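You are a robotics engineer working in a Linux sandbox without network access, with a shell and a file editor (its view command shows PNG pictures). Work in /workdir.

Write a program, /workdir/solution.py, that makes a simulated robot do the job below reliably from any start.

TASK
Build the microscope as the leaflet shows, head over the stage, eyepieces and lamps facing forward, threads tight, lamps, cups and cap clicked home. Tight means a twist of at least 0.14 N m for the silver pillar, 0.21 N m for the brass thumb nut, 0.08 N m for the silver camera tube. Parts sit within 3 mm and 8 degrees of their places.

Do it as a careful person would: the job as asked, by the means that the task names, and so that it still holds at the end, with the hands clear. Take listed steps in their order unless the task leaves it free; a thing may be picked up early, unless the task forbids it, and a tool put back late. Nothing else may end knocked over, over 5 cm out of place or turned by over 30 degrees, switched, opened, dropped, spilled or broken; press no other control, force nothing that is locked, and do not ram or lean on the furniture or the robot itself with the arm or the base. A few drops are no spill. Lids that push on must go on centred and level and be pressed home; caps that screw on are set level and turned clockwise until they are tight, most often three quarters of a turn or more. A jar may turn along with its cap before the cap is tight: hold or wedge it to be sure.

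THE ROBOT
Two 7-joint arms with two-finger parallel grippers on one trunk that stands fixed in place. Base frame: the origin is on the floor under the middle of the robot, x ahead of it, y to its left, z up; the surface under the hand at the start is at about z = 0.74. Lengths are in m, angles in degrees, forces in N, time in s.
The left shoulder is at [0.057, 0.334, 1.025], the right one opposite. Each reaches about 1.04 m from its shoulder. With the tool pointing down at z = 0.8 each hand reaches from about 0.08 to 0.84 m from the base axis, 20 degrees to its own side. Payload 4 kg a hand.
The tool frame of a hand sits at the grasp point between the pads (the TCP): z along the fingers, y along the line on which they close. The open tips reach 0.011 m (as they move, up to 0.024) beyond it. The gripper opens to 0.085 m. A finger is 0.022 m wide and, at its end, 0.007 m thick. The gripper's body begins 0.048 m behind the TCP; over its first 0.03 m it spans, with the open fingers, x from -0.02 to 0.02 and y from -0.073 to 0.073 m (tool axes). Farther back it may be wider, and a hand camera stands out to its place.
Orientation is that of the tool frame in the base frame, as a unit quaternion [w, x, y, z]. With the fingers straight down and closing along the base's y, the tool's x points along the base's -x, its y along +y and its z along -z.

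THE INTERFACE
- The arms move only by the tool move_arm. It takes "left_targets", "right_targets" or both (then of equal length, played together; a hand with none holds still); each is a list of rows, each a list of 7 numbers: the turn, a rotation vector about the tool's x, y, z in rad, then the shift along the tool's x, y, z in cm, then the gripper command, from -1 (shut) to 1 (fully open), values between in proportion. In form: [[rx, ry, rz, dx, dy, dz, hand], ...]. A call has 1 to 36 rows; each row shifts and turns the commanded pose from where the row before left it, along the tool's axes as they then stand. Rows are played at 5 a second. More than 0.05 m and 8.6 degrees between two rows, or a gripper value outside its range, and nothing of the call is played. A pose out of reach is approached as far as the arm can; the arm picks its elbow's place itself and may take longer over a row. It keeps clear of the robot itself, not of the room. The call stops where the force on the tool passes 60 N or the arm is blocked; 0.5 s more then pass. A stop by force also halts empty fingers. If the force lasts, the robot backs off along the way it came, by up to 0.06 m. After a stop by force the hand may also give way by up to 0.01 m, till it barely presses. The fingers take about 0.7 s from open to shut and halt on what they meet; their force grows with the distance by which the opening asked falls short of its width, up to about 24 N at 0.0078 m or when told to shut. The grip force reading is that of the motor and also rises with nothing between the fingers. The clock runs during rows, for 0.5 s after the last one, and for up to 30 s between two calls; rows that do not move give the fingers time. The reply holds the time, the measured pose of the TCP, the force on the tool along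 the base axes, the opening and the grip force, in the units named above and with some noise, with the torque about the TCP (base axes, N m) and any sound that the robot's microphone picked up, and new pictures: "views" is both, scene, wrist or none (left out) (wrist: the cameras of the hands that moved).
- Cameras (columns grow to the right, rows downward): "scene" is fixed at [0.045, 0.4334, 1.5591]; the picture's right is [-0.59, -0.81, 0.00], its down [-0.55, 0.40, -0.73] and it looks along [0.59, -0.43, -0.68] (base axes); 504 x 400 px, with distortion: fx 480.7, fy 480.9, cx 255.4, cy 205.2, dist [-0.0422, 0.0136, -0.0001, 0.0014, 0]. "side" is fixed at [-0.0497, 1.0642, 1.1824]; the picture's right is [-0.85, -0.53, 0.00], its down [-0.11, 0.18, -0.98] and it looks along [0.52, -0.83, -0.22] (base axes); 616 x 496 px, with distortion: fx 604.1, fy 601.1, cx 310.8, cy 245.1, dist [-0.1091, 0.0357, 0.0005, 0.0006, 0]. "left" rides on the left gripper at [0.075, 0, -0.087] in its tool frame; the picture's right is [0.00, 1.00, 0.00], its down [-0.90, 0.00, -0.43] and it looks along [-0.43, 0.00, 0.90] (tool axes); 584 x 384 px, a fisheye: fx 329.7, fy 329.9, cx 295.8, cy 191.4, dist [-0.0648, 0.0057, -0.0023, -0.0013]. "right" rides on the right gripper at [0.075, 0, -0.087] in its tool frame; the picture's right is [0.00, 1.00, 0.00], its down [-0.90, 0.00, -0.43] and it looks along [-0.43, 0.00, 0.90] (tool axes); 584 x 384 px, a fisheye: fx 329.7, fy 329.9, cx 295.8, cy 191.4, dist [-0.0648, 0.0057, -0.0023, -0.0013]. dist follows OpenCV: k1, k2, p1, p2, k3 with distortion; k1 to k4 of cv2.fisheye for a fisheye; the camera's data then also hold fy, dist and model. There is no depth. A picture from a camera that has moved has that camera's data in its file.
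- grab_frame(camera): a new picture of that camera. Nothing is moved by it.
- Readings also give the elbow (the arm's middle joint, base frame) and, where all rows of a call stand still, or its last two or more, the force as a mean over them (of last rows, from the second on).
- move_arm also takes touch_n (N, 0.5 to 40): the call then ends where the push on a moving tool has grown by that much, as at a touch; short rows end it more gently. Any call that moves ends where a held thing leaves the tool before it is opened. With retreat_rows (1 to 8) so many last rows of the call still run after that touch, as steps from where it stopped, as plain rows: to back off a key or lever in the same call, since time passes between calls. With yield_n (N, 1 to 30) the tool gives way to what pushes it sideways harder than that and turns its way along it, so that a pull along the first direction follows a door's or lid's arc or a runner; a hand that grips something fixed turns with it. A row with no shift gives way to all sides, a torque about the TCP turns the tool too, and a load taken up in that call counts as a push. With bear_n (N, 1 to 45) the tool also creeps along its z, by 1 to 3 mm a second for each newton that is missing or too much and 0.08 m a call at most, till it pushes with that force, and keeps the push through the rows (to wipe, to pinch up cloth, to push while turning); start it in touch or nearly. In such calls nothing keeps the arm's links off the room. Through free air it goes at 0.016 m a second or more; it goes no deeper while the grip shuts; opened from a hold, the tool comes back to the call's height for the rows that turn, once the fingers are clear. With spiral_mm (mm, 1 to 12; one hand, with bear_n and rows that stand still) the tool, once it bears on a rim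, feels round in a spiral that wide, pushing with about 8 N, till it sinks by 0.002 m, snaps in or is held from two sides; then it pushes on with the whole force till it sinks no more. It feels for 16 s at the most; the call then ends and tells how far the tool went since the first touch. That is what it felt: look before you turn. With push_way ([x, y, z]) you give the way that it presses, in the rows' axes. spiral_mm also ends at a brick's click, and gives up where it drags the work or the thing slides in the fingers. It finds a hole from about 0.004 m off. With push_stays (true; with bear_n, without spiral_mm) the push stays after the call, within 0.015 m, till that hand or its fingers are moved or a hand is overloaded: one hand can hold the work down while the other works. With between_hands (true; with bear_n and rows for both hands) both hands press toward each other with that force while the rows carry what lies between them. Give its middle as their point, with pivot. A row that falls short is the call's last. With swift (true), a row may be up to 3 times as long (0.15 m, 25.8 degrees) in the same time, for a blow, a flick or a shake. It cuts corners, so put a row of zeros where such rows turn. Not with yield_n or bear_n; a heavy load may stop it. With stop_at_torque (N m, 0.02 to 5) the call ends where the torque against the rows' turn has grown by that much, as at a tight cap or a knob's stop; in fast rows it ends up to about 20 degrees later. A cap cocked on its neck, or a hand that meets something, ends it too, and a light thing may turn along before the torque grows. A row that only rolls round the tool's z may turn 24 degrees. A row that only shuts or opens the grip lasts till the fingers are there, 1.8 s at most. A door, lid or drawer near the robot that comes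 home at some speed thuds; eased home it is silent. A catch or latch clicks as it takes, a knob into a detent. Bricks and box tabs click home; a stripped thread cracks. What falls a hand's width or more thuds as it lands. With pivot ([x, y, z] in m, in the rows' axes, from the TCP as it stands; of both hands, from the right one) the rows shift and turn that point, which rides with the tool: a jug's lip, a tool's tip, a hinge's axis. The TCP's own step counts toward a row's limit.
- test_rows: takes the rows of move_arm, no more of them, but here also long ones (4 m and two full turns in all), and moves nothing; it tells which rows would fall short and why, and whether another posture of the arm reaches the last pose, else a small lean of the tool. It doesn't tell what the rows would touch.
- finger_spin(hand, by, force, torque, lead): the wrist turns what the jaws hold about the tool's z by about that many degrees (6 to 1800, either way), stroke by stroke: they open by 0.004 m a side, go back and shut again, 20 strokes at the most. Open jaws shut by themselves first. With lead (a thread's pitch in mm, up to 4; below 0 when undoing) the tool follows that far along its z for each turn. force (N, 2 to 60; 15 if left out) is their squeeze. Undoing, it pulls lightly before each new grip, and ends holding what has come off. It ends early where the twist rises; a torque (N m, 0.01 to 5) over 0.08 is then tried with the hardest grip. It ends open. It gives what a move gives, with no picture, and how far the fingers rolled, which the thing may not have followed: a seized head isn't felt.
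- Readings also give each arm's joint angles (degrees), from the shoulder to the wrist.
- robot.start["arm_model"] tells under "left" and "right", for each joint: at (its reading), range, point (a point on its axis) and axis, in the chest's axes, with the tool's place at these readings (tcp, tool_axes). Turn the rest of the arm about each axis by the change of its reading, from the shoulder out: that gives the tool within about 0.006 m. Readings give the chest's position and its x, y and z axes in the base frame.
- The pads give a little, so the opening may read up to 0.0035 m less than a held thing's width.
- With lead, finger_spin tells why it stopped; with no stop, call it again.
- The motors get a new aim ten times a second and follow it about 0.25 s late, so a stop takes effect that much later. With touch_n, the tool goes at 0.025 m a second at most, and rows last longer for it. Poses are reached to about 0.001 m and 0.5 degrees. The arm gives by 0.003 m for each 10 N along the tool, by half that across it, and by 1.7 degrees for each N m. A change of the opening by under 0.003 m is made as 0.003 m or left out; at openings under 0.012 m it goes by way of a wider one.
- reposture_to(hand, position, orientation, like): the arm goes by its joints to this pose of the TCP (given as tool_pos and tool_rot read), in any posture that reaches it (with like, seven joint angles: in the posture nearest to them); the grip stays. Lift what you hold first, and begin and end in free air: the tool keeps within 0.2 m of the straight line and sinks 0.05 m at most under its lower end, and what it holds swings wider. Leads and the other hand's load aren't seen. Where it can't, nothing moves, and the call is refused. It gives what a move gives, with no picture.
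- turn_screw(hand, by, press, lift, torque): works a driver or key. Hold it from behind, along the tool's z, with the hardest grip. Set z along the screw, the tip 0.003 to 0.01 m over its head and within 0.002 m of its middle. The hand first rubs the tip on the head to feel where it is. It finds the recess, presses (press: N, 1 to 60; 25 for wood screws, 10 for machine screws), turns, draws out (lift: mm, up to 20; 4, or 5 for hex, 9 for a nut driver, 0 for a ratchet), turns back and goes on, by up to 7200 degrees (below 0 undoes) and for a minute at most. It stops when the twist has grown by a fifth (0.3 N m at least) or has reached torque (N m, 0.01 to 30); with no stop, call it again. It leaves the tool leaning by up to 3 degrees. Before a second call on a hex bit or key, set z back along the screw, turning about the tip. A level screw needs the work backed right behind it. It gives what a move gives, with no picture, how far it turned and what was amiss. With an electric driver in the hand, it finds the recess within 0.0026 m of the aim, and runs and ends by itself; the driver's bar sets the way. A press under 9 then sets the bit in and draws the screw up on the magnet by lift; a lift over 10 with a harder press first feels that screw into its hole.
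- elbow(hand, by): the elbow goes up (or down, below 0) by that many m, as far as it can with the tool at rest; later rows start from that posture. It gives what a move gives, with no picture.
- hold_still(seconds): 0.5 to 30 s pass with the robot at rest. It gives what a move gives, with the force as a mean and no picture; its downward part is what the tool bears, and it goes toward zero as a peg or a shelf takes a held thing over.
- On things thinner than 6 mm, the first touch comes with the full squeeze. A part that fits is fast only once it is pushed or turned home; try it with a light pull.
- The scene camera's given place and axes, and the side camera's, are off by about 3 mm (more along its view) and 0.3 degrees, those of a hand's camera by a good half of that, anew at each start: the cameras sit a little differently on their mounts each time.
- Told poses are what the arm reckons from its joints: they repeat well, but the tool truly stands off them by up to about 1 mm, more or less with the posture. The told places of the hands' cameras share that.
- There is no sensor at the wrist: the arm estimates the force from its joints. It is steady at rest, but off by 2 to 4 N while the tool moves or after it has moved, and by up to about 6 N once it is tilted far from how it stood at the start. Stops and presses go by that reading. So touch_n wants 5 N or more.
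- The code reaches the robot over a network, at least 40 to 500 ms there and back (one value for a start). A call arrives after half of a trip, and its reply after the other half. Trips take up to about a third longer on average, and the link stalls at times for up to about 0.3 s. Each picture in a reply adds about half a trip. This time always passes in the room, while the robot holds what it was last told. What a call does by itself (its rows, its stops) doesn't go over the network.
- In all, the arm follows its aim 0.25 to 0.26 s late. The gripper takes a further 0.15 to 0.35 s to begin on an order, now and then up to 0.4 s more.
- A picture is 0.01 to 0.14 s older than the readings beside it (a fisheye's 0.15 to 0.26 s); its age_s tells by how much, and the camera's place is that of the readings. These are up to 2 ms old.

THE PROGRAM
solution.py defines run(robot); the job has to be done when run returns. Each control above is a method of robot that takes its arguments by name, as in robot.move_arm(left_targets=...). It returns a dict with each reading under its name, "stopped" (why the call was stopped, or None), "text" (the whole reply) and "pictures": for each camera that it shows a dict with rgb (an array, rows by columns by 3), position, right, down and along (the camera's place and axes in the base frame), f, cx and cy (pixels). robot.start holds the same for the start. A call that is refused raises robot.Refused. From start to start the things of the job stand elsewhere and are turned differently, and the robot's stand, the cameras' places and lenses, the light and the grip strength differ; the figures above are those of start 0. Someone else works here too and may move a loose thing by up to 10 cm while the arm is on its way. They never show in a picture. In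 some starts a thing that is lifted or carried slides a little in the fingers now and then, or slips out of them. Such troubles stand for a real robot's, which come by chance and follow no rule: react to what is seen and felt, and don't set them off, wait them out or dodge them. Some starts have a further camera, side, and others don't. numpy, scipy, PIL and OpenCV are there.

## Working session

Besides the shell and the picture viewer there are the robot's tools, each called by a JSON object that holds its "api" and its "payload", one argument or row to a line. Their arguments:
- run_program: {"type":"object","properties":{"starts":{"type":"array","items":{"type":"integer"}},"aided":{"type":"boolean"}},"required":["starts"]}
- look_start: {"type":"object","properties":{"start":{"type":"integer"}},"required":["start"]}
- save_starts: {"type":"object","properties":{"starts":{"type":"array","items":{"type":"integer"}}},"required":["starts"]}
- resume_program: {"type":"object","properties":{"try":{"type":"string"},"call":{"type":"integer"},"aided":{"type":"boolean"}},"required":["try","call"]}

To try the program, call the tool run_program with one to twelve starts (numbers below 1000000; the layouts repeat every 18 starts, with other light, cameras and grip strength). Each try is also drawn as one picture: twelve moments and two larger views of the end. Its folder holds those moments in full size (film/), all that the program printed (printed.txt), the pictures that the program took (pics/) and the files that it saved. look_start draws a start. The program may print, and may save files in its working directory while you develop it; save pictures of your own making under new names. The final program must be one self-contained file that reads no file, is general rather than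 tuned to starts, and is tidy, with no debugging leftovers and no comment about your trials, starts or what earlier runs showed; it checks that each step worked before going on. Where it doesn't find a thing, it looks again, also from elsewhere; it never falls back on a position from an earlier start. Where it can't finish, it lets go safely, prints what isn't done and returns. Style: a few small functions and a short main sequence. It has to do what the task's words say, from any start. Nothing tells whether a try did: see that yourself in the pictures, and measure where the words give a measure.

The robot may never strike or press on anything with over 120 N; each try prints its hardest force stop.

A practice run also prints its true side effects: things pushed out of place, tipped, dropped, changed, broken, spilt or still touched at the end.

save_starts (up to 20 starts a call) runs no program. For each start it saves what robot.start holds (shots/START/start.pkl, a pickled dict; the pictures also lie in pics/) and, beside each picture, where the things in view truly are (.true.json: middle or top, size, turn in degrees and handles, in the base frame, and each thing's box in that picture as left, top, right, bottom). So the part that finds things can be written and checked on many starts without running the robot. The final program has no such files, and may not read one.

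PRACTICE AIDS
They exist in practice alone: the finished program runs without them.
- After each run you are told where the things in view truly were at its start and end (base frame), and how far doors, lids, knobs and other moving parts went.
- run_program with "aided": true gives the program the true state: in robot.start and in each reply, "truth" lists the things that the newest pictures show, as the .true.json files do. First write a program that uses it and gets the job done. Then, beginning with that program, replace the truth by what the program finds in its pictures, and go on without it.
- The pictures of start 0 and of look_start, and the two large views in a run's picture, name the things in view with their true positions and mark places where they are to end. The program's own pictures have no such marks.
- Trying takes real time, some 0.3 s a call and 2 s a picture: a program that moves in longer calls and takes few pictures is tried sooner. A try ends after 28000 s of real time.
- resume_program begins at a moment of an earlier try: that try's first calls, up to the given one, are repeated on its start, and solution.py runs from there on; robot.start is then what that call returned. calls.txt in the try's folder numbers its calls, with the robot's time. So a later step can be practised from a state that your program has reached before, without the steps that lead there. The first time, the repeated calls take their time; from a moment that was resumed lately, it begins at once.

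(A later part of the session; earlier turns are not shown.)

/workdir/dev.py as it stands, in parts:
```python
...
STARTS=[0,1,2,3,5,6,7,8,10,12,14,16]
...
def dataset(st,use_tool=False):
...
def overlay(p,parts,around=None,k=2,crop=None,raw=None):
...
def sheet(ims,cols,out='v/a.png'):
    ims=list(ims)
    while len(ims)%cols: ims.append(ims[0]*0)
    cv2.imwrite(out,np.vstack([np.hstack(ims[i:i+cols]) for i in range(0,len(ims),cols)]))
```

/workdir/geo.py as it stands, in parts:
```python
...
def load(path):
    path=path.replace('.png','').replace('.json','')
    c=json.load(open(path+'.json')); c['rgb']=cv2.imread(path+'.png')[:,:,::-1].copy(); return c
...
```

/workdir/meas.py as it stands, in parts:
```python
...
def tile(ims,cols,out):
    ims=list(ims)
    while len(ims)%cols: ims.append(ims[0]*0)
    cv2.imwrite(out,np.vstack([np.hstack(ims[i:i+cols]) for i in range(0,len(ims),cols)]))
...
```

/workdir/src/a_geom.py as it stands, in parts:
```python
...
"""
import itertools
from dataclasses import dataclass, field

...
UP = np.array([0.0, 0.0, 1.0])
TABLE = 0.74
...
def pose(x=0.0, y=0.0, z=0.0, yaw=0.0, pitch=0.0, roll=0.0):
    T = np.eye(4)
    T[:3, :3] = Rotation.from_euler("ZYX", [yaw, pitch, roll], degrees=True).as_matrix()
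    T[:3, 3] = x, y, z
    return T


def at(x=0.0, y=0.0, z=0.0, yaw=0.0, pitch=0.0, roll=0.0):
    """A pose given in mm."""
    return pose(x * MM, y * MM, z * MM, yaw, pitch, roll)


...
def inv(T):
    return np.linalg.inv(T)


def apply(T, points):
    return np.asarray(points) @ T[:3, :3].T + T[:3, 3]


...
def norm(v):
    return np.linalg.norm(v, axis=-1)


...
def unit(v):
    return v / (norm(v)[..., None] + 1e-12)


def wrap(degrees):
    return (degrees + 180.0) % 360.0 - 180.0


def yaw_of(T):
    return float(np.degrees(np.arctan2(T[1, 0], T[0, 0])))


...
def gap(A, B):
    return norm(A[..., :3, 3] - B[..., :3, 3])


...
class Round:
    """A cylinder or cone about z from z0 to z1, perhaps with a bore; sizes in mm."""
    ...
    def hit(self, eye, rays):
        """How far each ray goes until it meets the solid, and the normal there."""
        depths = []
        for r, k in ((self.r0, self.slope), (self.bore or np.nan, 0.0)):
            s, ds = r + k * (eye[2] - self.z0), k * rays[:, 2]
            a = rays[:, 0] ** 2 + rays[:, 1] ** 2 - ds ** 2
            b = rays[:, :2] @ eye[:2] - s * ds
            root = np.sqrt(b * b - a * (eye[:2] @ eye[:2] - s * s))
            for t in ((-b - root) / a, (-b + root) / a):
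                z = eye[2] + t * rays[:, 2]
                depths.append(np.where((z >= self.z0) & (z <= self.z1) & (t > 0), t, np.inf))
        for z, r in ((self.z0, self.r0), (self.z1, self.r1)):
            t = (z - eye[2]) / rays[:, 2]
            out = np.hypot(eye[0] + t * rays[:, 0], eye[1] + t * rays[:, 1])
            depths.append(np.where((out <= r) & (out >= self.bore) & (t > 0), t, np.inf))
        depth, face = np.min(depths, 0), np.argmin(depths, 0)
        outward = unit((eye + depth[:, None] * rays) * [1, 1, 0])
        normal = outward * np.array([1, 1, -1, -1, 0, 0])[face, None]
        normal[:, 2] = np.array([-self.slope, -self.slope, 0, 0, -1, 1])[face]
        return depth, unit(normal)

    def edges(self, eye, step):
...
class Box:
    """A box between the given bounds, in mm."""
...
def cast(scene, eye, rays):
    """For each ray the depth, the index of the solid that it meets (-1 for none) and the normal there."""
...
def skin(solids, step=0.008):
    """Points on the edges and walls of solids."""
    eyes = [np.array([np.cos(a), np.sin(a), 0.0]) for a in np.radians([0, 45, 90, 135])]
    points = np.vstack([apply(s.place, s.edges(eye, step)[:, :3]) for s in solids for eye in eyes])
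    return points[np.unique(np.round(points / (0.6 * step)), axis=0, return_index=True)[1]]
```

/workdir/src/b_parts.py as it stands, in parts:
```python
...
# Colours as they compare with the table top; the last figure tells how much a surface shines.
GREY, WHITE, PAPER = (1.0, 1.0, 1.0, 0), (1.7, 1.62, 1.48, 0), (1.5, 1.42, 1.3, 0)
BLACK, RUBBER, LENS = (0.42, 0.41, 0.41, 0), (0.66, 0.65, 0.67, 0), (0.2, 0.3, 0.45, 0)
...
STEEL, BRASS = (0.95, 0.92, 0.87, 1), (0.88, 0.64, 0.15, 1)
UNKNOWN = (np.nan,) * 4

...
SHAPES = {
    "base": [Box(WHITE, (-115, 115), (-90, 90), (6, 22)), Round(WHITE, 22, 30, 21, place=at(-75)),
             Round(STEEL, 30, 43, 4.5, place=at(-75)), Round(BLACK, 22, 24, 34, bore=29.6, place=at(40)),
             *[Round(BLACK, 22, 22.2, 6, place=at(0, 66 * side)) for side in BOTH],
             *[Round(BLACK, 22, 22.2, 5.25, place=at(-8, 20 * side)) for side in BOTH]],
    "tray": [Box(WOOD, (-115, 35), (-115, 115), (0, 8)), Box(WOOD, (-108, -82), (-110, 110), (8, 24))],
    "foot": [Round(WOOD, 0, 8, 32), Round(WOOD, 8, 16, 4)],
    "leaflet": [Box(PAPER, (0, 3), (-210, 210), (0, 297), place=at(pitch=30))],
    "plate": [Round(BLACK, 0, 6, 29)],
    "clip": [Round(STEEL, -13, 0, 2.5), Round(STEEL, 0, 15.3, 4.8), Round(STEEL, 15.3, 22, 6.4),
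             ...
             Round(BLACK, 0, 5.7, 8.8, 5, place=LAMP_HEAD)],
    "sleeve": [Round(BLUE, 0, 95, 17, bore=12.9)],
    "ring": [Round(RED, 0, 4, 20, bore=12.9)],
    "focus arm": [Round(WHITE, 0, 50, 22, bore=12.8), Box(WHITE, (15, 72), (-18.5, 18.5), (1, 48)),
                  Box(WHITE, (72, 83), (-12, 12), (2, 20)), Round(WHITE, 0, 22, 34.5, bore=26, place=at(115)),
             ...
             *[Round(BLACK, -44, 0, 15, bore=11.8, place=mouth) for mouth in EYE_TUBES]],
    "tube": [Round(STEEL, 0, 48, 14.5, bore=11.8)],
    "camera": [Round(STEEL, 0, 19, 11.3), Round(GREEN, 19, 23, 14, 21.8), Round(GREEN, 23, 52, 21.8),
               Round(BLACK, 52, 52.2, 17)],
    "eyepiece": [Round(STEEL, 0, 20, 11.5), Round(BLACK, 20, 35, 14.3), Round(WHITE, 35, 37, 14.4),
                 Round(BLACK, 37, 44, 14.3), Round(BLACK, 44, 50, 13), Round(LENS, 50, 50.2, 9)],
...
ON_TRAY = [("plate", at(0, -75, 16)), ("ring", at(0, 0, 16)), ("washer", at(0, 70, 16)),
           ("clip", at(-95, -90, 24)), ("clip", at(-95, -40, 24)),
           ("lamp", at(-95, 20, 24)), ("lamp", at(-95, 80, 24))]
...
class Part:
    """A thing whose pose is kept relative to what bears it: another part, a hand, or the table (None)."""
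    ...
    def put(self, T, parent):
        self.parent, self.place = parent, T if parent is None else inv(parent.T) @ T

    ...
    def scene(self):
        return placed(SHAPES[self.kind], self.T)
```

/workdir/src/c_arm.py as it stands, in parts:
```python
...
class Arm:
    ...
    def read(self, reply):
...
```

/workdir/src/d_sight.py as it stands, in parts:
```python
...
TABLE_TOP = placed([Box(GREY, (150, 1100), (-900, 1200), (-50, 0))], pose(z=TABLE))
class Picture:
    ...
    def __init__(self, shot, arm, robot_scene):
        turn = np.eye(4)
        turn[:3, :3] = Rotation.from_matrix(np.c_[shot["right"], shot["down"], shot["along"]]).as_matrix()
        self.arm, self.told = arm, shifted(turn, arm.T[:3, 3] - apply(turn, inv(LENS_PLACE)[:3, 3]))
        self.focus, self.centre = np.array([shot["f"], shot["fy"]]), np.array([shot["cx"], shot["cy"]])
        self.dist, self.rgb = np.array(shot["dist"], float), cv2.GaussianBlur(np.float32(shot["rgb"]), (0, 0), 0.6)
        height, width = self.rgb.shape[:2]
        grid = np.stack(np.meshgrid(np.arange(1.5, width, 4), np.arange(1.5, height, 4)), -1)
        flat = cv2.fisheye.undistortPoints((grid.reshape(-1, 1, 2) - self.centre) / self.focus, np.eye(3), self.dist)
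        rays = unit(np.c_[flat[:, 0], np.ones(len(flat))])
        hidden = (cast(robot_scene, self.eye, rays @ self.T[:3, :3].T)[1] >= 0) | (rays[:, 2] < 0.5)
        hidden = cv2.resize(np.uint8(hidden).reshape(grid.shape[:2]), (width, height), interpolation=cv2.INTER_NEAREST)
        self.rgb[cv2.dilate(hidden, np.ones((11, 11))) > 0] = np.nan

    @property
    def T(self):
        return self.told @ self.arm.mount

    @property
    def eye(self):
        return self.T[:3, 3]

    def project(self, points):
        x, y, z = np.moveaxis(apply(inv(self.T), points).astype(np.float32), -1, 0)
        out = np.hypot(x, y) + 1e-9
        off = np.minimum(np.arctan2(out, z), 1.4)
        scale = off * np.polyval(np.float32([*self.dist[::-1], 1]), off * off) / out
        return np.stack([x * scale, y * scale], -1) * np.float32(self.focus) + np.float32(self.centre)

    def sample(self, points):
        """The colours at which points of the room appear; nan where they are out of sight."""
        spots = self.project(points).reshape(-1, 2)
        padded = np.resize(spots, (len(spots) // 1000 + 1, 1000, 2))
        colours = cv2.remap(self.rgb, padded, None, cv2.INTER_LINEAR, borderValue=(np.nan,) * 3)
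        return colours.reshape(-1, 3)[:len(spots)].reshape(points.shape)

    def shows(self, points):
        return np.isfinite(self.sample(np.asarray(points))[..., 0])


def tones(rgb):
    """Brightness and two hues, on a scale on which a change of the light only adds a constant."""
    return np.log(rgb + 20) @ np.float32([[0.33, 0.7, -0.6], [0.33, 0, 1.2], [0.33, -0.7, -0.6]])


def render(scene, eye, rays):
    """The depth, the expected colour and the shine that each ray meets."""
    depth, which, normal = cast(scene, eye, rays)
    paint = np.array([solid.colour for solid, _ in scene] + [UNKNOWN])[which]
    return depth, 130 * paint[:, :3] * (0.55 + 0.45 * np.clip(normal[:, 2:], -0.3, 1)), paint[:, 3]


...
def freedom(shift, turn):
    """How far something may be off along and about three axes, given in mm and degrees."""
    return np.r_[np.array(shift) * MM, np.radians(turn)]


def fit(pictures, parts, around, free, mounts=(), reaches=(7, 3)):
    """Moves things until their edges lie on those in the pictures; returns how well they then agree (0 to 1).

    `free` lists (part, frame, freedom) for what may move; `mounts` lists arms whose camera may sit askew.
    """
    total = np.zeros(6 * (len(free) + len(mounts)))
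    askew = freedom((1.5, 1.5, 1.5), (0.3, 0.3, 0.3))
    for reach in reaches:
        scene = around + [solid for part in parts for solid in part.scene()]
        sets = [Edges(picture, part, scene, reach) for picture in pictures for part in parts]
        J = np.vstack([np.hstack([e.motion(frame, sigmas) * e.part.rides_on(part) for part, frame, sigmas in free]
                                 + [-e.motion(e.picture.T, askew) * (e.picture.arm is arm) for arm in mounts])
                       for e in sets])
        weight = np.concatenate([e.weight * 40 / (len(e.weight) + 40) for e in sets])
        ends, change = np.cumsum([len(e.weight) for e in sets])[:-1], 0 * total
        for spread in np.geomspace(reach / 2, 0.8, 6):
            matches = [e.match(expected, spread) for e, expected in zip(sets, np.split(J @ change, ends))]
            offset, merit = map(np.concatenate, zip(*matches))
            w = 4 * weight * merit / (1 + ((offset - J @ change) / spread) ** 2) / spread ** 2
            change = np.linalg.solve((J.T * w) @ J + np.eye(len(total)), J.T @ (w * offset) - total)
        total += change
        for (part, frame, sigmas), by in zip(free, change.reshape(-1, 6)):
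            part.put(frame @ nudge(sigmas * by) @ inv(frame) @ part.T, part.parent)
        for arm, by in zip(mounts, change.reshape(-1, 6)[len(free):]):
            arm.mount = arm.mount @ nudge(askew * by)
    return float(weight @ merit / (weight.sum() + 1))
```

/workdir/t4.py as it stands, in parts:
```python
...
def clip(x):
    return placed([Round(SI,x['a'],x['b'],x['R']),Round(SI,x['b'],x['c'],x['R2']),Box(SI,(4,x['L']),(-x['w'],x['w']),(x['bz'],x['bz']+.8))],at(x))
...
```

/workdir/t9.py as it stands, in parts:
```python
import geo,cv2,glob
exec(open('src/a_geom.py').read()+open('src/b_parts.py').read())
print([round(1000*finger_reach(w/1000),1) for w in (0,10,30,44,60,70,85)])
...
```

```bash
cd /workdir; python3 - <<'EOF'
s=open('src/b_parts.py').read()
a=s.index('GREY, WHITE'); b=s.index('UNKNOWN = ')
s=s[:a]+'''GREY, WHITE, PAPER = (1.0, 1.0, 1.0, 0), (1.58, 1.52, 1.43, 0), (1.45, 1.4, 1.3, 0)
BLACK, RUBBER, LENS = (0.41, 0.4, 0.4, 0), (0.66, 0.65, 0.67, 0), (0.23, 0.31, 0.41, 0)
WOOD, RED = (1.08, 0.8, 0.53, 0), (1.44, 0.53, 0.42, 0)
BLUE, GREEN = (0.43, 0.7, 1.15, 0), (0.56, 0.98, 0.73, 0)
STEEL, BRASS = (1.0, 0.97, 0.93, 1), (1.0, 0.75, 0.23, 1)
'''+s[b:]
s=s.replace('"sleeve": [Round(BLUE, 0, 95, 17, bore=12.9)]','"sleeve": [Round(BLUE, 0, 95, 17, bore=12.9), Round(BLACK, 1, 2, 12.4)]')
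s=s.replace('"tube": [Round(STEEL, 0, 48, 14.5, bore=11.8)]','"tube": [Round(STEEL, 0, 48, 14.5, bore=11.8), Round(BLACK, 1, 2, 11.8)]')
open('src/b_parts.py','w').write(s)
s=open('src/a_geom.py').read()
s=s.replace('''        """How far each ray goes until it meets the solid, and the normal there."""''','''        """How far each ray goes until it meets the solid, and the normal there (shortened in the dim bore)."""''')
s=s.replace('''        return depth, unit(normal)
''','''        return depth, unit(normal) * np.array([1, 1, 0.5, 0.5, 1, 1])[face, None]
''')
open('src/a_geom.py','w').write(s)
s=open('src/d_sight.py').read()
s=s.replace('''    return depth, 130 * paint[:, :3] * (0.55 + 0.45 * np.clip(normal[:, 2:], -0.3, 1)), paint[:, 3]
''','''    light = norm(normal) * np.maximum(0.5 + 0.5 * normal[:, 2].clip(0) ** 2, 0.7 * paint[:, 3])
    return depth, 138 * paint[:, :3] * light[:, None], paint[:, 3]
''')
a=s.index('        height, width = self.rgb.shape[:2]'); b=s.index('    @property')
s=s[:a]+'''        self.grid = np.stack(np.meshgrid(*[np.arange(1.5, n, 4) for n in self.rgb.shape[1::-1]]), -1)
        flat = cv2.fisheye.undistortPoints((self.grid.reshape(-1, 1, 2) - self.centre) / self.focus, np.eye(3), self.dist)
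        self.rays = unit(np.c_[flat[:, 0], np.ones(len(flat))])
        self.rgb = self.blanked(robot_scene, 5).rgb

    def blanked(self, scene, margin=1):
        """A copy that shows nothing where the scene is, nor in the lens's dark corners."""
        hidden = (cast(scene, self.eye, self.rays @ self.T[:3, :3].T)[1] >= 0) | (self.rays[:, 2] < 0.5)
        hidden = cv2.resize(np.uint8(hidden).reshape(self.grid.shape[:2]), self.rgb.shape[1::-1])
        other = copy.copy(self)
        other.rgb = np.where(cv2.dilate(hidden, np.ones((2 * margin + 1,) * 2))[..., None], np.float32("nan"), self.rgb)
        return other

'''+s[b:]
s+='''

def top_view(scene, size):
    """Points on the top of a scene and on the table round it, in mixed order, with their expected tones."""
    points, eye = np.vstack([apply(T, [s.low, s.high]) for s, T in scene] + [apply(T, skin([s]) @ s.place[:3, :3] * 0) for s, T in scene]), 9 * UP
    return points
'''
s=s[:s.index('\n\ndef top_view')]
s+='''

def top_view(parts, margin):
    """Points on the tops of parts and on the table round them, in mixed order, with their expected tones."""
    outline = np.vstack([apply(part.T, skin(SHAPES[part.kind])) for part in parts])
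    low, high = outline.min(0) - margin, outline.max(0) + margin
    shares = (np.arange(120)[:, None] * [0.7549, 0.5698, 0] + 0.5) % 1
    eye = (low + high) / 2 + 5 * UP
    rays = unit(low + shares * (high - low) - eye)
    depth, colour, _ = render(TABLE_TOP + [solid for part in parts for solid in part.scene()], eye, rays)
    return eye + depth[:, None] * rays, tones(colour)


def likeness(pictures, poses, points, expected):
    """For each pose how much the pictures look like the expected tones at the points (1 at best)."""
    total, views = np.zeros(len(poses)), np.full(len(poses), 0.7)
    for picture in pictures:
        near = np.flatnonzero(picture.shows(poses[:, :3, 3] + poses[:, :3, :3] @ points.mean(0)))
        seen = tones(picture.sample(points @ poses[near, :3, :3].swapaxes(1, 2) + poses[near, None, :3, 3]))
        there = np.isfinite(seen[..., :1])
        count = there.sum(1, keepdims=True) + 1e-6
        a, b = ((v - v.sum(1, keepdims=True) / count) * there for v in (np.nan_to_num(seen), expected * there))
        weight = (count[:, 0, 0] / len(points)) ** 3
        total[near] += weight * 2 * (a * b).sum((1, 2)) / ((a * a + b * b).sum((1, 2)) + 0.002 * len(points))
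        views[near] += weight
    return total / views


def search(pictures, parts, low, high, turns, count=4):
    """The likeliest poses of parts[0], which bears the others, as it lies now but anywhere in an area."""
    origin = pose(*parts[0].T[:2, 3], TABLE)
    size = np.ptp(skin(SHAPES[parts[0].kind]), axis=0)[:2].min()
    step = np.clip(size / 6, 0.003, 0.02)
    points, expected = top_view(parts, 2 * step)
    points = apply(inv(origin), points)
    spots = np.stack(np.meshgrid(*[np.arange(a, b, step) for a, b in zip(low, high)], turns), -1).reshape(-1, 3)
    around = np.array(list(np.ndindex(3, 3, 3))) - 1
    around = np.unique(around * [step, step, np.ptp(turns) / len(turns)], axis=0)
    for used, kept, finer in ((16, len(spots) // 40 + 50, 0), (120, 30, 1 / 2), (120, 30, 1 / 4), (120, 500, 0)):
        poses = np.tile(pose(z=TABLE), (len(spots), 1, 1))
        poses[:, :2, 3], poses[:, :3, :3] = spots[:, :2], Rotation.from_euler("z", spots[:, 2], True).as_matrix()
        order = np.argsort(-likeness(pictures, poses, points[:used], expected[:used]))[:kept if used < 120 else 3000]
        if used == 120:
            order = order[np.sort(np.unique(np.round(spots[order] / [3 * step, 3 * step, 60]), axis=0, return_index=True)[1])][:kept]
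        spots, poses = spots[order], poses[order]
        spots = (spots[:, None] + finer * around).reshape(-1, 3) if finer else spots
    return poses[:count] @ inv(origin) @ parts[0].T
'''
open('src/d_sight.py','w').write(s)
s=open('src/a_geom.py').read()
s=s.replace('import itertools\n','import copy\nimport itertools\n')
open('src/a_geom.py','w').write(s)
EOF
cat > t13.py <<'EOF'
from dev import *
def kit(kind):
    root=Part(kind,pose(0.6,0,TABLE))
    return [root]+[Part(k,root.T@p,root) for k,p in {'tray':ON_TRAY,'foot':[('pillar',at(z=8))]}.get(kind,[])]
out={}
for st in [int(a) for a in sys.argv[1:]] or STARTS:
    arms,pics,truth=dataset(st); found=[]; line=''; rest=pics; t0=time.time()
    for kind in ('leaflet','base','tray','head','focus arm','foot','sleeve','camera','nut','eyepiece','eyepiece','cup','cup','tube','cap'):
        t=time.time(); parts=kit(kind); root=parts[0]
        turns={'leaflet':[-4,0,4]}.get(kind,np.arange(0,360,15) if kind in ('base','tray','head','focus arm') else [0])
        cands=search(rest,parts,(0.3,-0.68),(1.0,0.62),turns); res=[]; around=TABLE_TOP+[s for q in found for s in q.scene()]; t1=time.time()
        for T in cands:
            root.put(T,None); near=sorted([p for p in rest if p.shows([T[:3,3]+0.02*UP])[0]],key=lambda p:norm(p.eye-T[:3,3]))[:4]
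            res.append((fit(near,parts,around,[(root,pose(*T[:3,3]),freedom((5,5,0),(0,0,5)))]) if near else 0,root.T))
        k=int(np.argmax([r[0] for r in res])); root.put(res[k][1],None); found+=parts
        other=max([r[0] for r in res if gap(r[1],root.T)>0.01 or abs(wrap(yaw_of(r[1])-yaw_of(root.T)))>20 and len(turns)>1]+[0])
        tr=[p for p in truth if p.kind==kind]; err=min([gap(p.T,root.T)*1000 for p in tr]+[99]) if tr else -1
        line+=f' {kind[:4]} {k}:{res[k][0]:.2f}/{other:.2f}'+(f' ERR{err:.0f}' if err>2.5 else '')
        if kind=='foot': fit(pics,found[1:],TABLE_TOP,[(p,p.T,freedom((3,3,0),(0,0,2))) for p in found[1:] if p.parent is None],list(arms.values()))
        rest=[p.blanked([s for q in parts for s in q.scene()]) for p in rest]
    print(st,round(time.time()-t0),line,flush=True)
    pickle.dump(({s:a.mount for s,a in arms.items()},[(p.kind,p.T) for p in found]),open(f'v/found{st}.pkl','wb'))
EOF
export OMP_NUM_THREADS=1 OPENBLAS_NUM_THREADS=1; (python3 t13.py 0 1 2 > v/o1.txt 2>&1 & python3 t13.py 7 8 10 > v/o2.txt 2>&1; wait); cat v/o1.txt v/o2.txt
```

```text
0 21  leaf 0:0.06/0.05 base 0:0.27/0.03 tray 0:0.36/0.08 ERR3 head 0:0.00/0.00 ERR99 focu 1:0.59/0.04 foot 0:0.27/0.08 slee 3:0.12/0.08 ERR99 came 0:0.66/0.09 nut 0:0.57/0.00 eyep 0:0.48/0.22 eyep 0:0.22/0.19 ERR99 cup 2:0.48/0.42 cup 0:0.42/0.17 tube 0:0.21/0.04 cap 3:0.17/0.16
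1 22  leaf 2:0.15/0.08 base 0:0.26/0.04 tray 0:0.34/0.07 head 0:0.03/0.03 ERR99 focu 0:0.46/0.15 foot 0:0.49/0.07 slee 1:0.61/0.07 came 0:0.49/0.09 nut 2:0.44/0.00 eyep 3:0.46/0.17 eyep 1:0.17/0.00 ERR99 cup 3:0.41/0.04 cup 3:0.12/0.07 tube 3:0.09/0.00 cap 1:0.10/0.00
2 16  leaf 3:0.09/0.00 base 3:0.04/0.03 ERR18 tray 2:0.03/0.02 ERR99 head 0:0.23/0.04 focu 0:0.52/0.16 foot 1:0.41/0.00 ERR3 slee 2:0.03/0.02 ERR99 came 1:0.08/0.00 ERR99 nut 0:0.40/0.00 eyep 0:0.14/0.09 ERR99 eyep 2:0.09/0.03 ERR19 cup 0:0.44/0.03 cup 2:0.07/0.03 tube 2:0.17/0.09 cap 1:0.19/0.08
7 22  leaf 3:0.06/0.05 base 1:0.19/0.03 ERR10 tray 0:0.43/0.07 head 3:0.26/0.04 focu 0:0.45/0.14 foot 3:0.46/0.00 slee 1:0.75/0.10 came 2:0.08/0.04 ERR99 nut 1:0.57/0.00 eyep 0:0.11/0.04 ERR99 eyep 3:0.14/0.09 ERR99 cup 3:0.51/0.43 cup 0:0.43/0.09 tube 0:0.05/0.00 cap 2:0.15/0.11
8 19  leaf 3:0.08/0.03 base 0:0.42/0.06 tray 0:0.56/0.07 head 0:0.29/0.00 focu 3:0.48/0.00 foot 1:0.45/0.08 slee 2:0.08/0.07 ERR99 came 0:0.66/0.03 nut 2:0.60/0.00 eyep 0:0.54/0.03 eyep 3:0.05/0.03 ERR99 cup 2:0.46/0.03 cup 3:0.49/0.03 tube 1:0.08/0.00 cap 2:0.15/0.15
10 19  leaf 2:0.14/0.08 base 0:0.25/0.03 tray 0:0.57/0.15 ERR3 head 1:0.31/0.01 ERR3 focu 0:0.44/0.10 foot 0:0.43/0.12 slee 3:0.51/0.07 came 0:0.59/0.08 nut 3:0.51/0.00 eyep 1:0.11/0.07 ERR27 eyep 2:0.19/0.00 ERR99 cup 3:0.07/0.06 cup 2:0.50/0.15 tube 3:0.32/0.13 cap 2:0.70/0.26
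```

```bash
cd /workdir; cat > t14.py <<'EOF'
from dev import *
ims=[]
for st in (0,2,7):
    arms,pics,truth=dataset(st); m,found=pickle.load(open(f'v/found{st}.pkl','rb'))
    print(st,[(k,T[:2,3].round(3).tolist(),round(yaw_of(T))) for k,T in found[:2]])
    L=Part('leaflet',found[0][1])
    ims+=[overlay(pics[i],[L],k=1,raw=pics[i].raw) for i in (2,5,10)]
sheet(ims,3)
EOF
python3 t14.py
```

```text
0 [('leaflet', [0.351, 0.425], -2), ('base', [0.5, -0.032], 3)]
2 [('leaflet', [0.624, -0.09], 7), ('base', [0.59, 0.084], -11)]
7 [('leaflet', [0.31, 0.27], -4), ('base', [0.635, -0.121], -169)]
```

View /workdir/v/a.png

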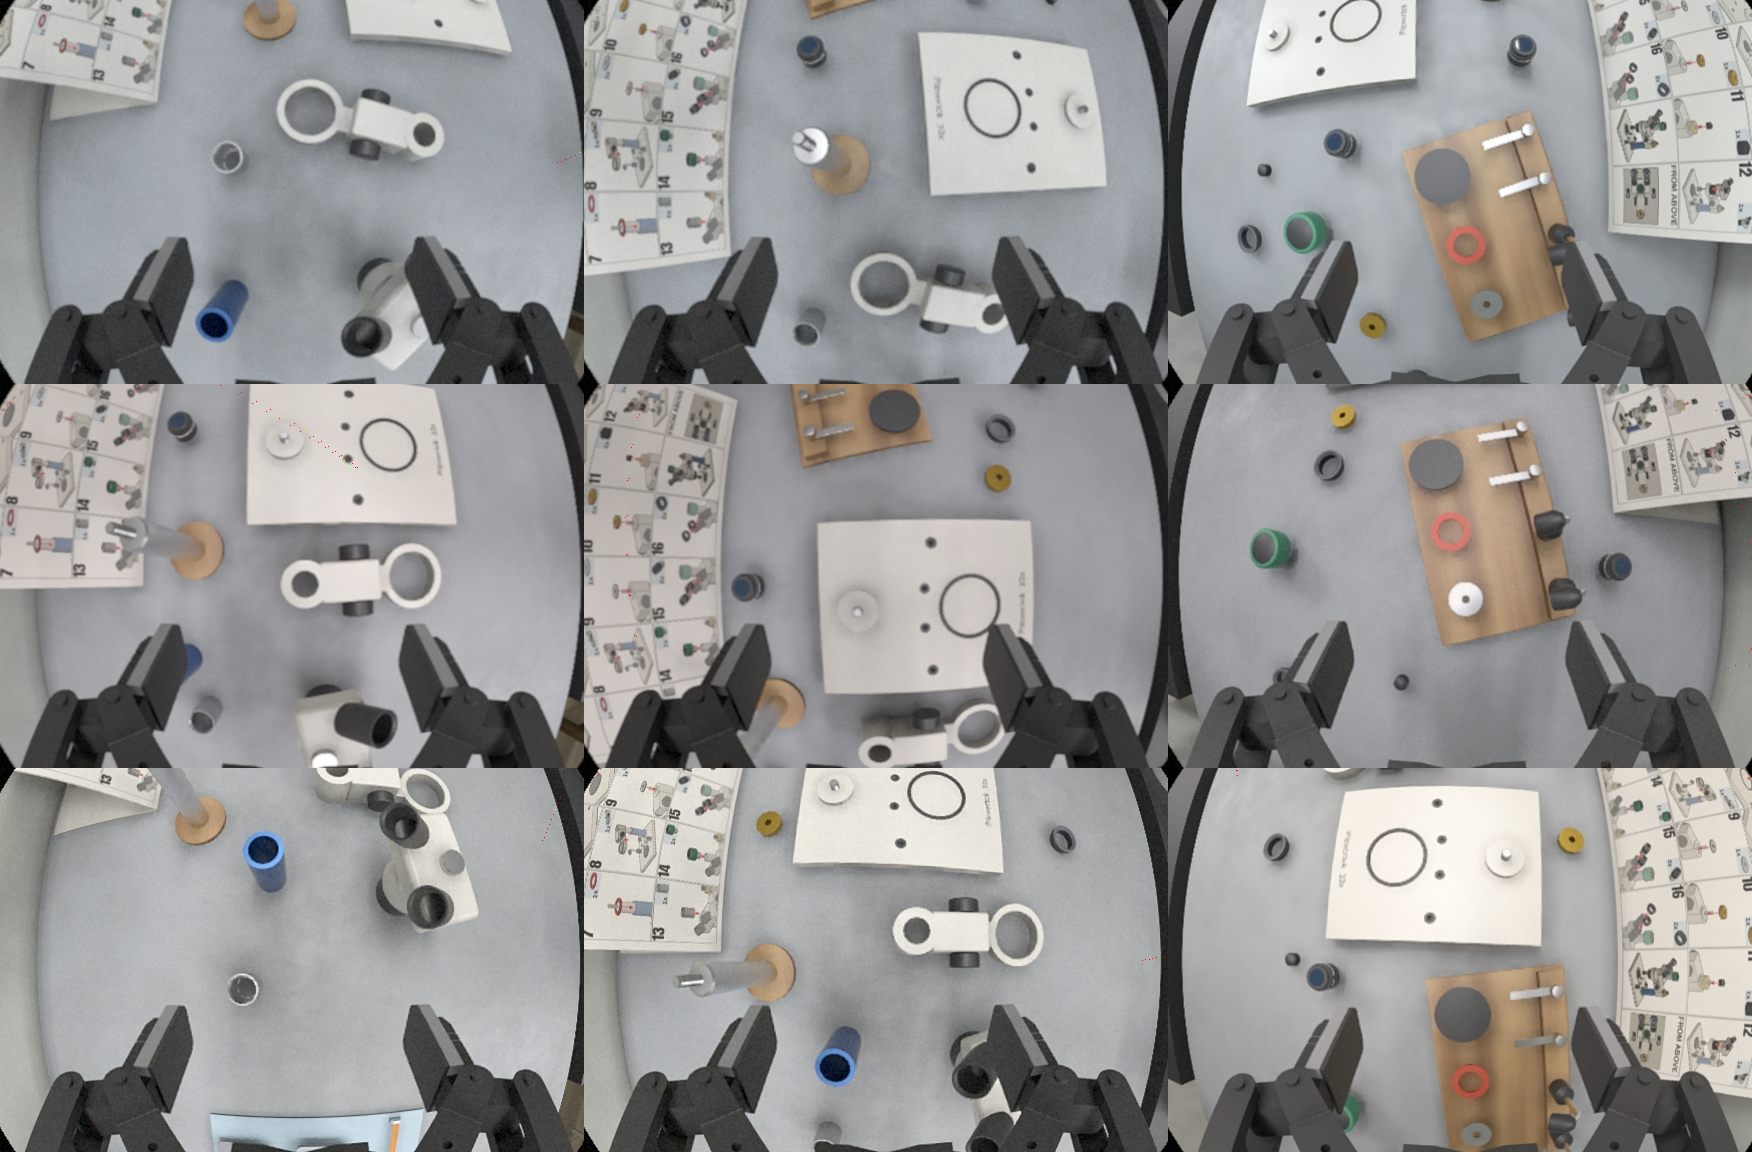

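```bash
cd /workdir; python3 - <<'EOF'
s=open('src/b_parts.py').read()
s=s.replace('''    "leaflet": [Box(PAPER, (0, 3), (-210, 210), (0, 297), place=at(pitch=30))],
''','''    "leaflet": [Box(PAPER, (0, 3), (-210, 210), (0, 110), place=at(pitch=30)),
                Box(UNKNOWN, (0, 60), (-210, 210), (110, 297), place=at(pitch=30))],
''')
open('src/b_parts.py','w').write(s)
s=open('src/d_sight.py').read()
s=s[:s.index('\n\ndef top_view')]
s=s.replace("np.geomspace(reach / 2, 0.8, 6)","np.geomspace(reach / 1.5, reach / 3.5, 5)")
s+='''

def top_view(parts, margin):
    """Points on the tops of parts and on the table round them, in mixed order, with their expected tones."""
    outline = np.vstack([apply(part.T, skin(SHAPES[part.kind])) for part in parts])
    low, high = outline.min(0) - margin, outline.max(0) + margin
    shares = (np.arange(130)[:, None] * [0.7549, 0.5698, 0] + 0.5) % 1
    eye = (low + high) / 2 + 5 * UP
    rays = unit(low + shares * (high - low) - eye)
    depth, colour, _ = render(TABLE_TOP + [solid for part in parts for solid in part.scene()], eye, rays)
    known = np.isfinite(colour[:, 0])
    return (eye + depth[:, None] * rays)[known], tones(colour[known]).astype(np.float32)


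def flat_poses(spots):
    """Poses on the table for rows of x, y and yaw."""
    poses = np.tile(pose(z=TABLE), (len(spots), 1, 1))
    poses[:, :2, 3], poses[:, :3, :3] = spots[:, :2], Rotation.from_euler("z", spots[:, 2], True).as_matrix()
    return poses


def likeness(pictures, spots, points, expected):
    """For each spot how much the pictures look like the expected tones at the points (1 at best)."""
    poses, total, views = flat_poses(spots), np.zeros(len(spots)), np.full(len(spots), 0.5)
    for picture in pictures:
        near = np.flatnonzero(picture.shows(poses[:, :3, 3] + poses[:, :3, :3] @ points.mean(0)))
        seen = tones(picture.sample(points @ poses[near, :3, :3].swapaxes(1, 2) + poses[near, None, :3, 3]))
        there = np.isfinite(seen[..., :1])
        count = np.float32(there.sum(1, keepdims=True) + 1e-6)
        a, b = ((v - v.sum(1, keepdims=True) / count) * there for v in (np.nan_to_num(seen), expected * there))
        weight = (count[:, 0, 0] / len(points)) ** 2
        total[near] += weight * 2 * (a * b).sum((1, 2)) / ((a * a + b * b).sum((1, 2)) + 0.002 * len(points))
        views[near] += weight
    return total / views


def search(pictures, parts, low, high, turns, count=5):
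    """The likeliest poses of parts[0], which bears the others, if it rests as it does now anywhere in an area."""
    origin = pose(*parts[0].T[:2, 3], TABLE)
    step = np.clip(np.ptp(skin(SHAPES[parts[0].kind]), axis=0)[:2].min() / 7, 0.003, 0.02)
    points, expected = top_view(parts, 1.5 * step)
    points = apply(inv(origin), points)
    spots = np.stack(np.meshgrid(*[np.arange(a, b, step) for a, b in zip(low, high)], turns), -1).reshape(-1, 3)
    spots = spots[np.argsort(-likeness(pictures, spots, points[:24], expected[:24]))[:len(spots) // 30 + 200]]
    around = np.unique((np.array(list(np.ndindex(3, 3, 3))) - 1) * [step, step, np.ptp(turns) / len(turns)], axis=0)
    rating, found = likeness(pictures, spots, points, expected), []
    for _ in range(count):
        best = spots[rating.argmax()]
        rating[(norm(spots[:, :2] - best[:2]) < 4 * step) & (abs(wrap(spots[:, 2] - best[2])) < 45)] = -1
        for finer in (around / 2, around / 2, around / 4):
            best = best + finer[likeness(pictures, best + finer, points, expected).argmax()]
        found.append(best)
    return flat_poses(np.array(found)) @ inv(origin) @ parts[0].T
'''
open('src/d_sight.py','w').write(s)
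EOF
cat > t13.py <<'EOF'
from dev import *
def kit(kind):
    root=Part(kind,pose(0.6,0,TABLE))
    return [root]+[Part(k,root.T@p,root) for k,p in {'tray':ON_TRAY,'foot':[('pillar',at(z=8))]}.get(kind,[])]
out={}
for st in [int(a) for a in sys.argv[1:]] or STARTS:
    arms,pics,truth=dataset(st); found=[]; line=''; rest=[p for i,p in enumerate(pics) if i%8<6]; t0=time.time()
    for kind in ('base','tray','leaflet','head','focus arm','foot','sleeve','camera','nut','eyepiece','eyepiece','cup','cup','tube','cap'):
        t=time.time(); parts=kit(kind); root=parts[0]
        turns={'leaflet':[-4,0,4]}.get(kind,np.arange(0,360,15) if kind in ('base','tray','head','focus arm') else [0])
        cands=search(rest,parts,(0.7 if kind=='leaflet' else 0.3,-0.68),(1.0,0.62),turns); res=[]; around=TABLE_TOP+[s for q in found for s in q.scene()]; t1=time.time()
        for T in cands:
            root.put(T,None); near=sorted([p for p in rest if p.shows([T[:3,3]+0.02*UP])[0]],key=lambda p:norm(p.eye-T[:3,3]))[:4]
            res.append((fit(near,parts,around,[(root,pose(*T[:3,3]),freedom((5,5,0),(0,0,5)))],reaches=(9,5)) if near else 0,root.T))
        k=int(np.argmax([r[0] for r in res])); root.put(res[k][1],None); found+=parts
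        other=max([r[0] for r in res if gap(r[1],root.T)>0.01 or abs(wrap(yaw_of(r[1])-yaw_of(root.T)))>20 and len(turns)>1]+[0])
        tr=[p for p in truth if p.kind==kind]; err=min([gap(p.T,root.T)*1000 for p in tr]+[99]) if tr else -1
        line+=f' {kind[:4]} {k}:{res[k][0]*100:.0f}/{other*100:.0f}'+(f' ERR{err:.0f}' if err>3 else '')+(str(root.T[:2,3].round(2)) if kind=='leaflet' else '')
        if kind=='tray': fit(pics,found,TABLE_TOP,[(p,p.T,freedom((3,3,0),(0,0,2))) for p in found if p.parent is None],list(arms.values()),reaches=(12,6,3))
        rest=[p.blanked([s for q in parts for s in q.scene()]) for p in rest]
    print(st,round(time.time()-t0),line,flush=True)
    pickle.dump(({s:a.mount for s,a in arms.items()},[(p.kind,p.T) for p in found]),open(f'v/found{st}.pkl','wb'))
EOF
cat > par.sh <<'EOF'
#!/bin/bash
export OMP_NUM_THREADS=1 OPENBLAS_NUM_THREADS=1
python3 $1 $2 > v/o1.txt 2>&1 & python3 $1 $3 > v/o2.txt 2>&1; wait; cat v/o1.txt v/o2.txt
EOF
chmod +x par.sh; ./par.sh t13.py "0 1 2 3 5 6" "7 8 10 12 14 16"
```

```text
0 25  base 0:48/10 ERR4 tray 0:50/14 ERR3 leaf 4:10/5[0.92 0.12] head 4:7/0 ERR99 focu 0:67/29 foot 0:64/16 slee 1:65/14 came 0:74/17 nut 0:66/19 eyep 0:69/34 eyep 0:34/11 ERR99 cup 0:52/15 cup 1:15/13 tube 2:38/18 cap 0:79/29
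1 24  base 0:60/18 tray 0:46/9 leaf 3:16/2[0.95 0.08] head 2:11/6 ERR51 focu 0:67/27 foot 0:64/11 slee 1:71/14 came 1:69/11 nut 0:55/18 eyep 4:28/24 ERR99 eyep 2:24/11 ERR99 cup 0:54/14 cup 0:14/13 tube 1:39/33 cap 0:77/30
2 22  base 0:55/19 tray 0:67/12 leaf 4:8/1[0.7  0.34] head 0:42/5 focu 0:65/16 foot 3:19/18 ERR99 slee 2:44/16 ERR99 came 0:71/15 nut 0:51/22 eyep 1:66/30 eyep 0:30/16 ERR99 cup 1:61/56 cup 2:56/25 tube 3:16/10 cap 0:79/45
3 20  base 3:55/10 tray 0:62/11 ERR5 leaf 2:27/24[0.69 0.37] head 0:46/10 focu 0:70/25 foot 0:44/12 slee 3:83/12 came 0:65/23 nut 0:70/28 eyep 0:34/31 ERR99 eyep 1:31/16 ERR99 cup 2:50/8 cup 2:8/8 tube 3:39/38 cap 0:77/53
5 24  base 4:39/22 ERR31 tray 0:68/11 leaf 3:11/10[0.98 0.3 ] head 1:51/9 focu 0:65/20 foot 0:61/10 slee 3:71/14 came 0:75/20 nut 0:53/21 eyep 1:59/35 eyep 4:67/35 cup 0:18/8 cup 4:9/8 tube 2:56/16 cap 1:81/38
6 24  base 0:77/27 ERR4 tray 0:42/15 leaf 0:15/11[0.96 0.03] head 0:57/11 focu 0:70/18 foot 0:68/17 slee 1:80/14 came 3:71/15 nut 0:78/20 eyep 1:26/25 ERR99 eyep 4:34/25 ERR99 cup 0:16/14 cup 4:57/14 tube 3:40/39 cap 1:78/29
7 25  base 0:68/14 tray 0:57/11 leaf 3:27/19[1.   0.14] head 0:54/6 focu 0:73/21 foot 0:71/16 slee 2:80/13 came 1:68/19 nut 0:80/22 eyep 4:27/25 ERR99 eyep 4:72/25 cup 0:55/21 cup 0:21/14 tube 2:43/24 cap 0:82/42
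8 22  base 1:16/11 ERR5 tray 0:66/15 leaf 3:15/12[1.   0.13] head 0:54/7 focu 0:69/27 foot 0:62/19 slee 1:13/9 ERR99 came 0:74/16 nut 0:73/25 eyep 4:28/24 ERR99 eyep 1:24/23 ERR99 cup 3:55/15 cup 0:15/12 tube 4:41/16 cap 0:32/27
10 25  base 0:67/20 tray 0:68/10 leaf 0:26/15[0.7  0.42] head 0:56/3 focu 0:66/19 foot 0:63/16 slee 1:71/16 came 2:67/16 nut 0:79/21 eyep 1:32/24 ERR99 eyep 1:24/23 ERR51 cup 2:15/13 cup 2:61/13 tube 1:44/21 cap 0:78/28
12 22  base 0:53/22 tray 0:57/11 leaf 4:36/18[ 0.94 -0.6 ] head 0:59/5 focu 0:71/28 foot 0:67/12 slee 1:78/22 came 0:66/18 nut 0:49/23 eyep 1:35/26 ERR99 eyep 4:66/26 cup 1:15/14 cup 0:14/8 tube 2:45/22 cap 0:79/26
14 25  base 0:70/22 tray 0:64/11 leaf 0:4/1[ 0.93 -0.52] head 1:7/5 ERR99 focu 0:71/29 foot 0:72/16 slee 2:21/16 ERR99 came 0:63/17 nut 0:76/19 eyep 2:61/29 eyep 4:35/29 ERR99 cup 1:47/21 cup 0:21/18 tube 1:41/16 cap 3:76/45
16 25  base 0:71/13 tray 0:72/22 leaf 2:29/1[0.96 0.26] head 0:51/10 focu 0:72/20 foot 0:70/17 slee 1:72/16 came 0:75/16 nut 0:69/20 eyep 1:32/31 ERR99 eyep 3:31/28 ERR99 cup 4:16/9 cup 2:9/7 tube 4:39/37 cap 0:84/29
```

```bash
cd /workdir; python3 - <<'EOF'
s=open('src/d_sight.py').read()
s=s[:s.index('\n\ndef top_view')]
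s+='''

def flat_poses(spots):
    """Poses on the table for rows of x, y and yaw."""
    poses = np.tile(pose(z=TABLE), (len(spots), 1, 1))
    poses[:, :2, 3], poses[:, :3, :3] = spots[:, :2], Rotation.from_euler("z", spots[:, 2], True).as_matrix()
    return poses


class Template:
    """How parts that rest on the table look from many sides: points on and beside them, and their tones."""

    def __init__(self, parts):
        self.origin = pose(*parts[0].T[:2, 3], TABLE)
        outline = np.vstack([apply(part.T, skin(SHAPES[part.kind])) for part in parts])
        scene = TABLE_TOP + [solid for part in parts for solid in part.scene()]
        centre, self.step = outline.mean(0), np.clip(np.ptp(outline, axis=0)[:2].min() / 7, 0.003, 0.018)
        self.centre, k = centre - self.origin[:3, 3], np.arange(48)
        self.sides = Rotation.from_euler("yz", np.c_[np.sqrt(k / 48) * 62, k * 137.5], True).as_matrix()
        views = [self.view(scene, outline, centre + 0.33 * side[:, 2], side) for side in self.sides]
        self.points, self.tones = (np.float32(column) for column in zip(*views))

    def view(self, scene, outline, eye, side):
        flat, margin = (outline - eye) @ side, 1.5 * self.step / 0.33
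        flat = flat[:, :2] / -flat[:, 2:]
        shares = (np.arange(400)[:, None] * [0.7549, 0.5698] + 0.5) % 1
        flat = flat.min(0) - margin + shares * (np.ptp(flat, axis=0) + 2 * margin)
        rays = unit(np.c_[flat, -np.ones(len(flat))] @ side.T)
        depth, colour, _ = render(scene, eye, rays)
        on = np.flatnonzero((eye[2] + depth * rays[:, 2] > TABLE + 0.0005) & np.isfinite(colour[:, 0]))
        apart = norm(flat[:, None] - flat[on])
        used = np.resize(np.flatnonzero((apart.min(1) < 1.3 * margin) & np.isfinite(colour[:, 0])), 120)
        points = eye + depth[on[apart.argmin(1)], None] * rays
        return points[used] - self.origin[:3, 3], tones(colour[used])

    def likeness(self, pictures, spots, used=120):
        """For each spot (x, y, yaw) how much the pictures look as if the parts stood there (1 at best)."""
        poses, total, views = flat_poses(spots).astype(np.float32), np.zeros(len(spots)), np.full(len(spots), 0.5)
        turns, places = poses[:, :3, :3], poses[:, :3, 3]
        for picture in pictures:
            near = np.flatnonzero(picture.frames(places + turns @ self.centre))
            toward = ((picture.eye - places[near])[:, None] @ turns[near])[:, 0] - self.centre
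            side = (toward @ self.sides[:, :, 2].T).argmax(1)
            seen = tones(picture.sample(self.points[side, :used] @ turns[near].swapaxes(1, 2) + places[near, None]))
            there = np.isfinite(seen[..., :1])
            count = np.float32(there.sum(1, keepdims=True) + 1e-6)
            a, b = ((v - v.sum(1, keepdims=True) / count) * there
                    for v in (np.nan_to_num(seen), self.tones[side, :used] * there))
            weight = (count[:, 0, 0] / used) ** 2
            total[near] += weight * 2 * (a * b).sum((1, 2)) / ((a * a + b * b).sum((1, 2)) + 0.002 * used)
            views[near] += weight
        return total / views


def search(pictures, parts, low, high, turns, count=4):
    """The likeliest poses of parts[0], which bears the others, if it rests as it does now anywhere in an area."""
    template = Template(parts)
    step = np.array([template.step, template.step, np.ptp(turns) / len(turns)])
    spots = np.stack(np.meshgrid(*[np.arange(a, b, step[0]) for a, b in zip(low, high)], turns), -1).reshape(-1, 3)
    spots = spots[np.argsort(-template.likeness(pictures, spots, 20))[:len(spots) // 40 + 200]]
    around = np.unique((np.array(list(np.ndindex(3, 3, 3))) - 1) * step, axis=0)
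    rating, found = template.likeness(pictures, spots), []
    for _ in range(count):
        best = spots[rating.argmax()]
        rating[(norm(spots[:, :2] - best[:2]) < 4 * step[0]) & (abs(wrap(spots[:, 2] - best[2])) < 45)] = -1
        for finer in (around / 2, around / 2, around / 4, around / 4):
            best = best + finer[template.likeness(pictures, best + finer).argmax()]
        found.append(best)
    search.last = template.likeness(pictures, np.array(found))
    return flat_poses(np.array(found)) @ inv(template.origin) @ parts[0].T
'''
s=s.replace('''    def shows(self, points):''','''    def frames(self, points):
        return (abs(self.project(points) - self.centre) < self.centre + 10).all(-1)

    def shows(self, points):''')
open('src/d_sight.py','w').write(s)
s=open('t13.py').read()
s=s.replace("{k}:{res[k][0]*100:.0f}/{other*100:.0f}'","{k}:{search.last[k]*100:.0f}/{np.delete(search.last,k).max()*100:.0f},{res[k][0]*100:.0f}/{other*100:.0f}'")
s=s.replace("if p.shows([T[:3,3]+0.02*UP])[0]]","if p.shows(apply(T,skin(SHAPES[kind]))).mean()>0.15]")
open('t13.py','w').write(s)
EOF
./par.sh t13.py "0 1 2 3 5 6" "7 8 10 12 14 16"
```

```text
Traceback (most recent call last):
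  File "/workdir/t13.py", line 11, in <module>
    cands=search(rest,parts,(0.7 if kind=='leaflet' else 0.3,-0.68),(1.0,0.62),turns); res=[]; around=TABLE_TOP+[s for q in found for s in q.scene()]; t1=time.time()
  File "<string>", line 673, in search
  File "<string>", line 636, in __init__
  File "<string>", line 648, in view
ValueError: zero-size array to reduction operation minimum which has no identity
Traceback (most recent call last):
  File "/workdir/t13.py", line 11, in <module>
    cands=search(rest,parts,(0.7 if kind=='leaflet' else 0.3,-0.68),(1.0,0.62),turns); res=[]; around=TABLE_TOP+[s for q in found for s in q.scene()]; t1=time.time()
  File "<string>", line 673, in search
  File "<string>", line 636, in __init__
  File "<string>", line 648, in view
ValueError: zero-size array to reduction operation minimum which has no identity
```

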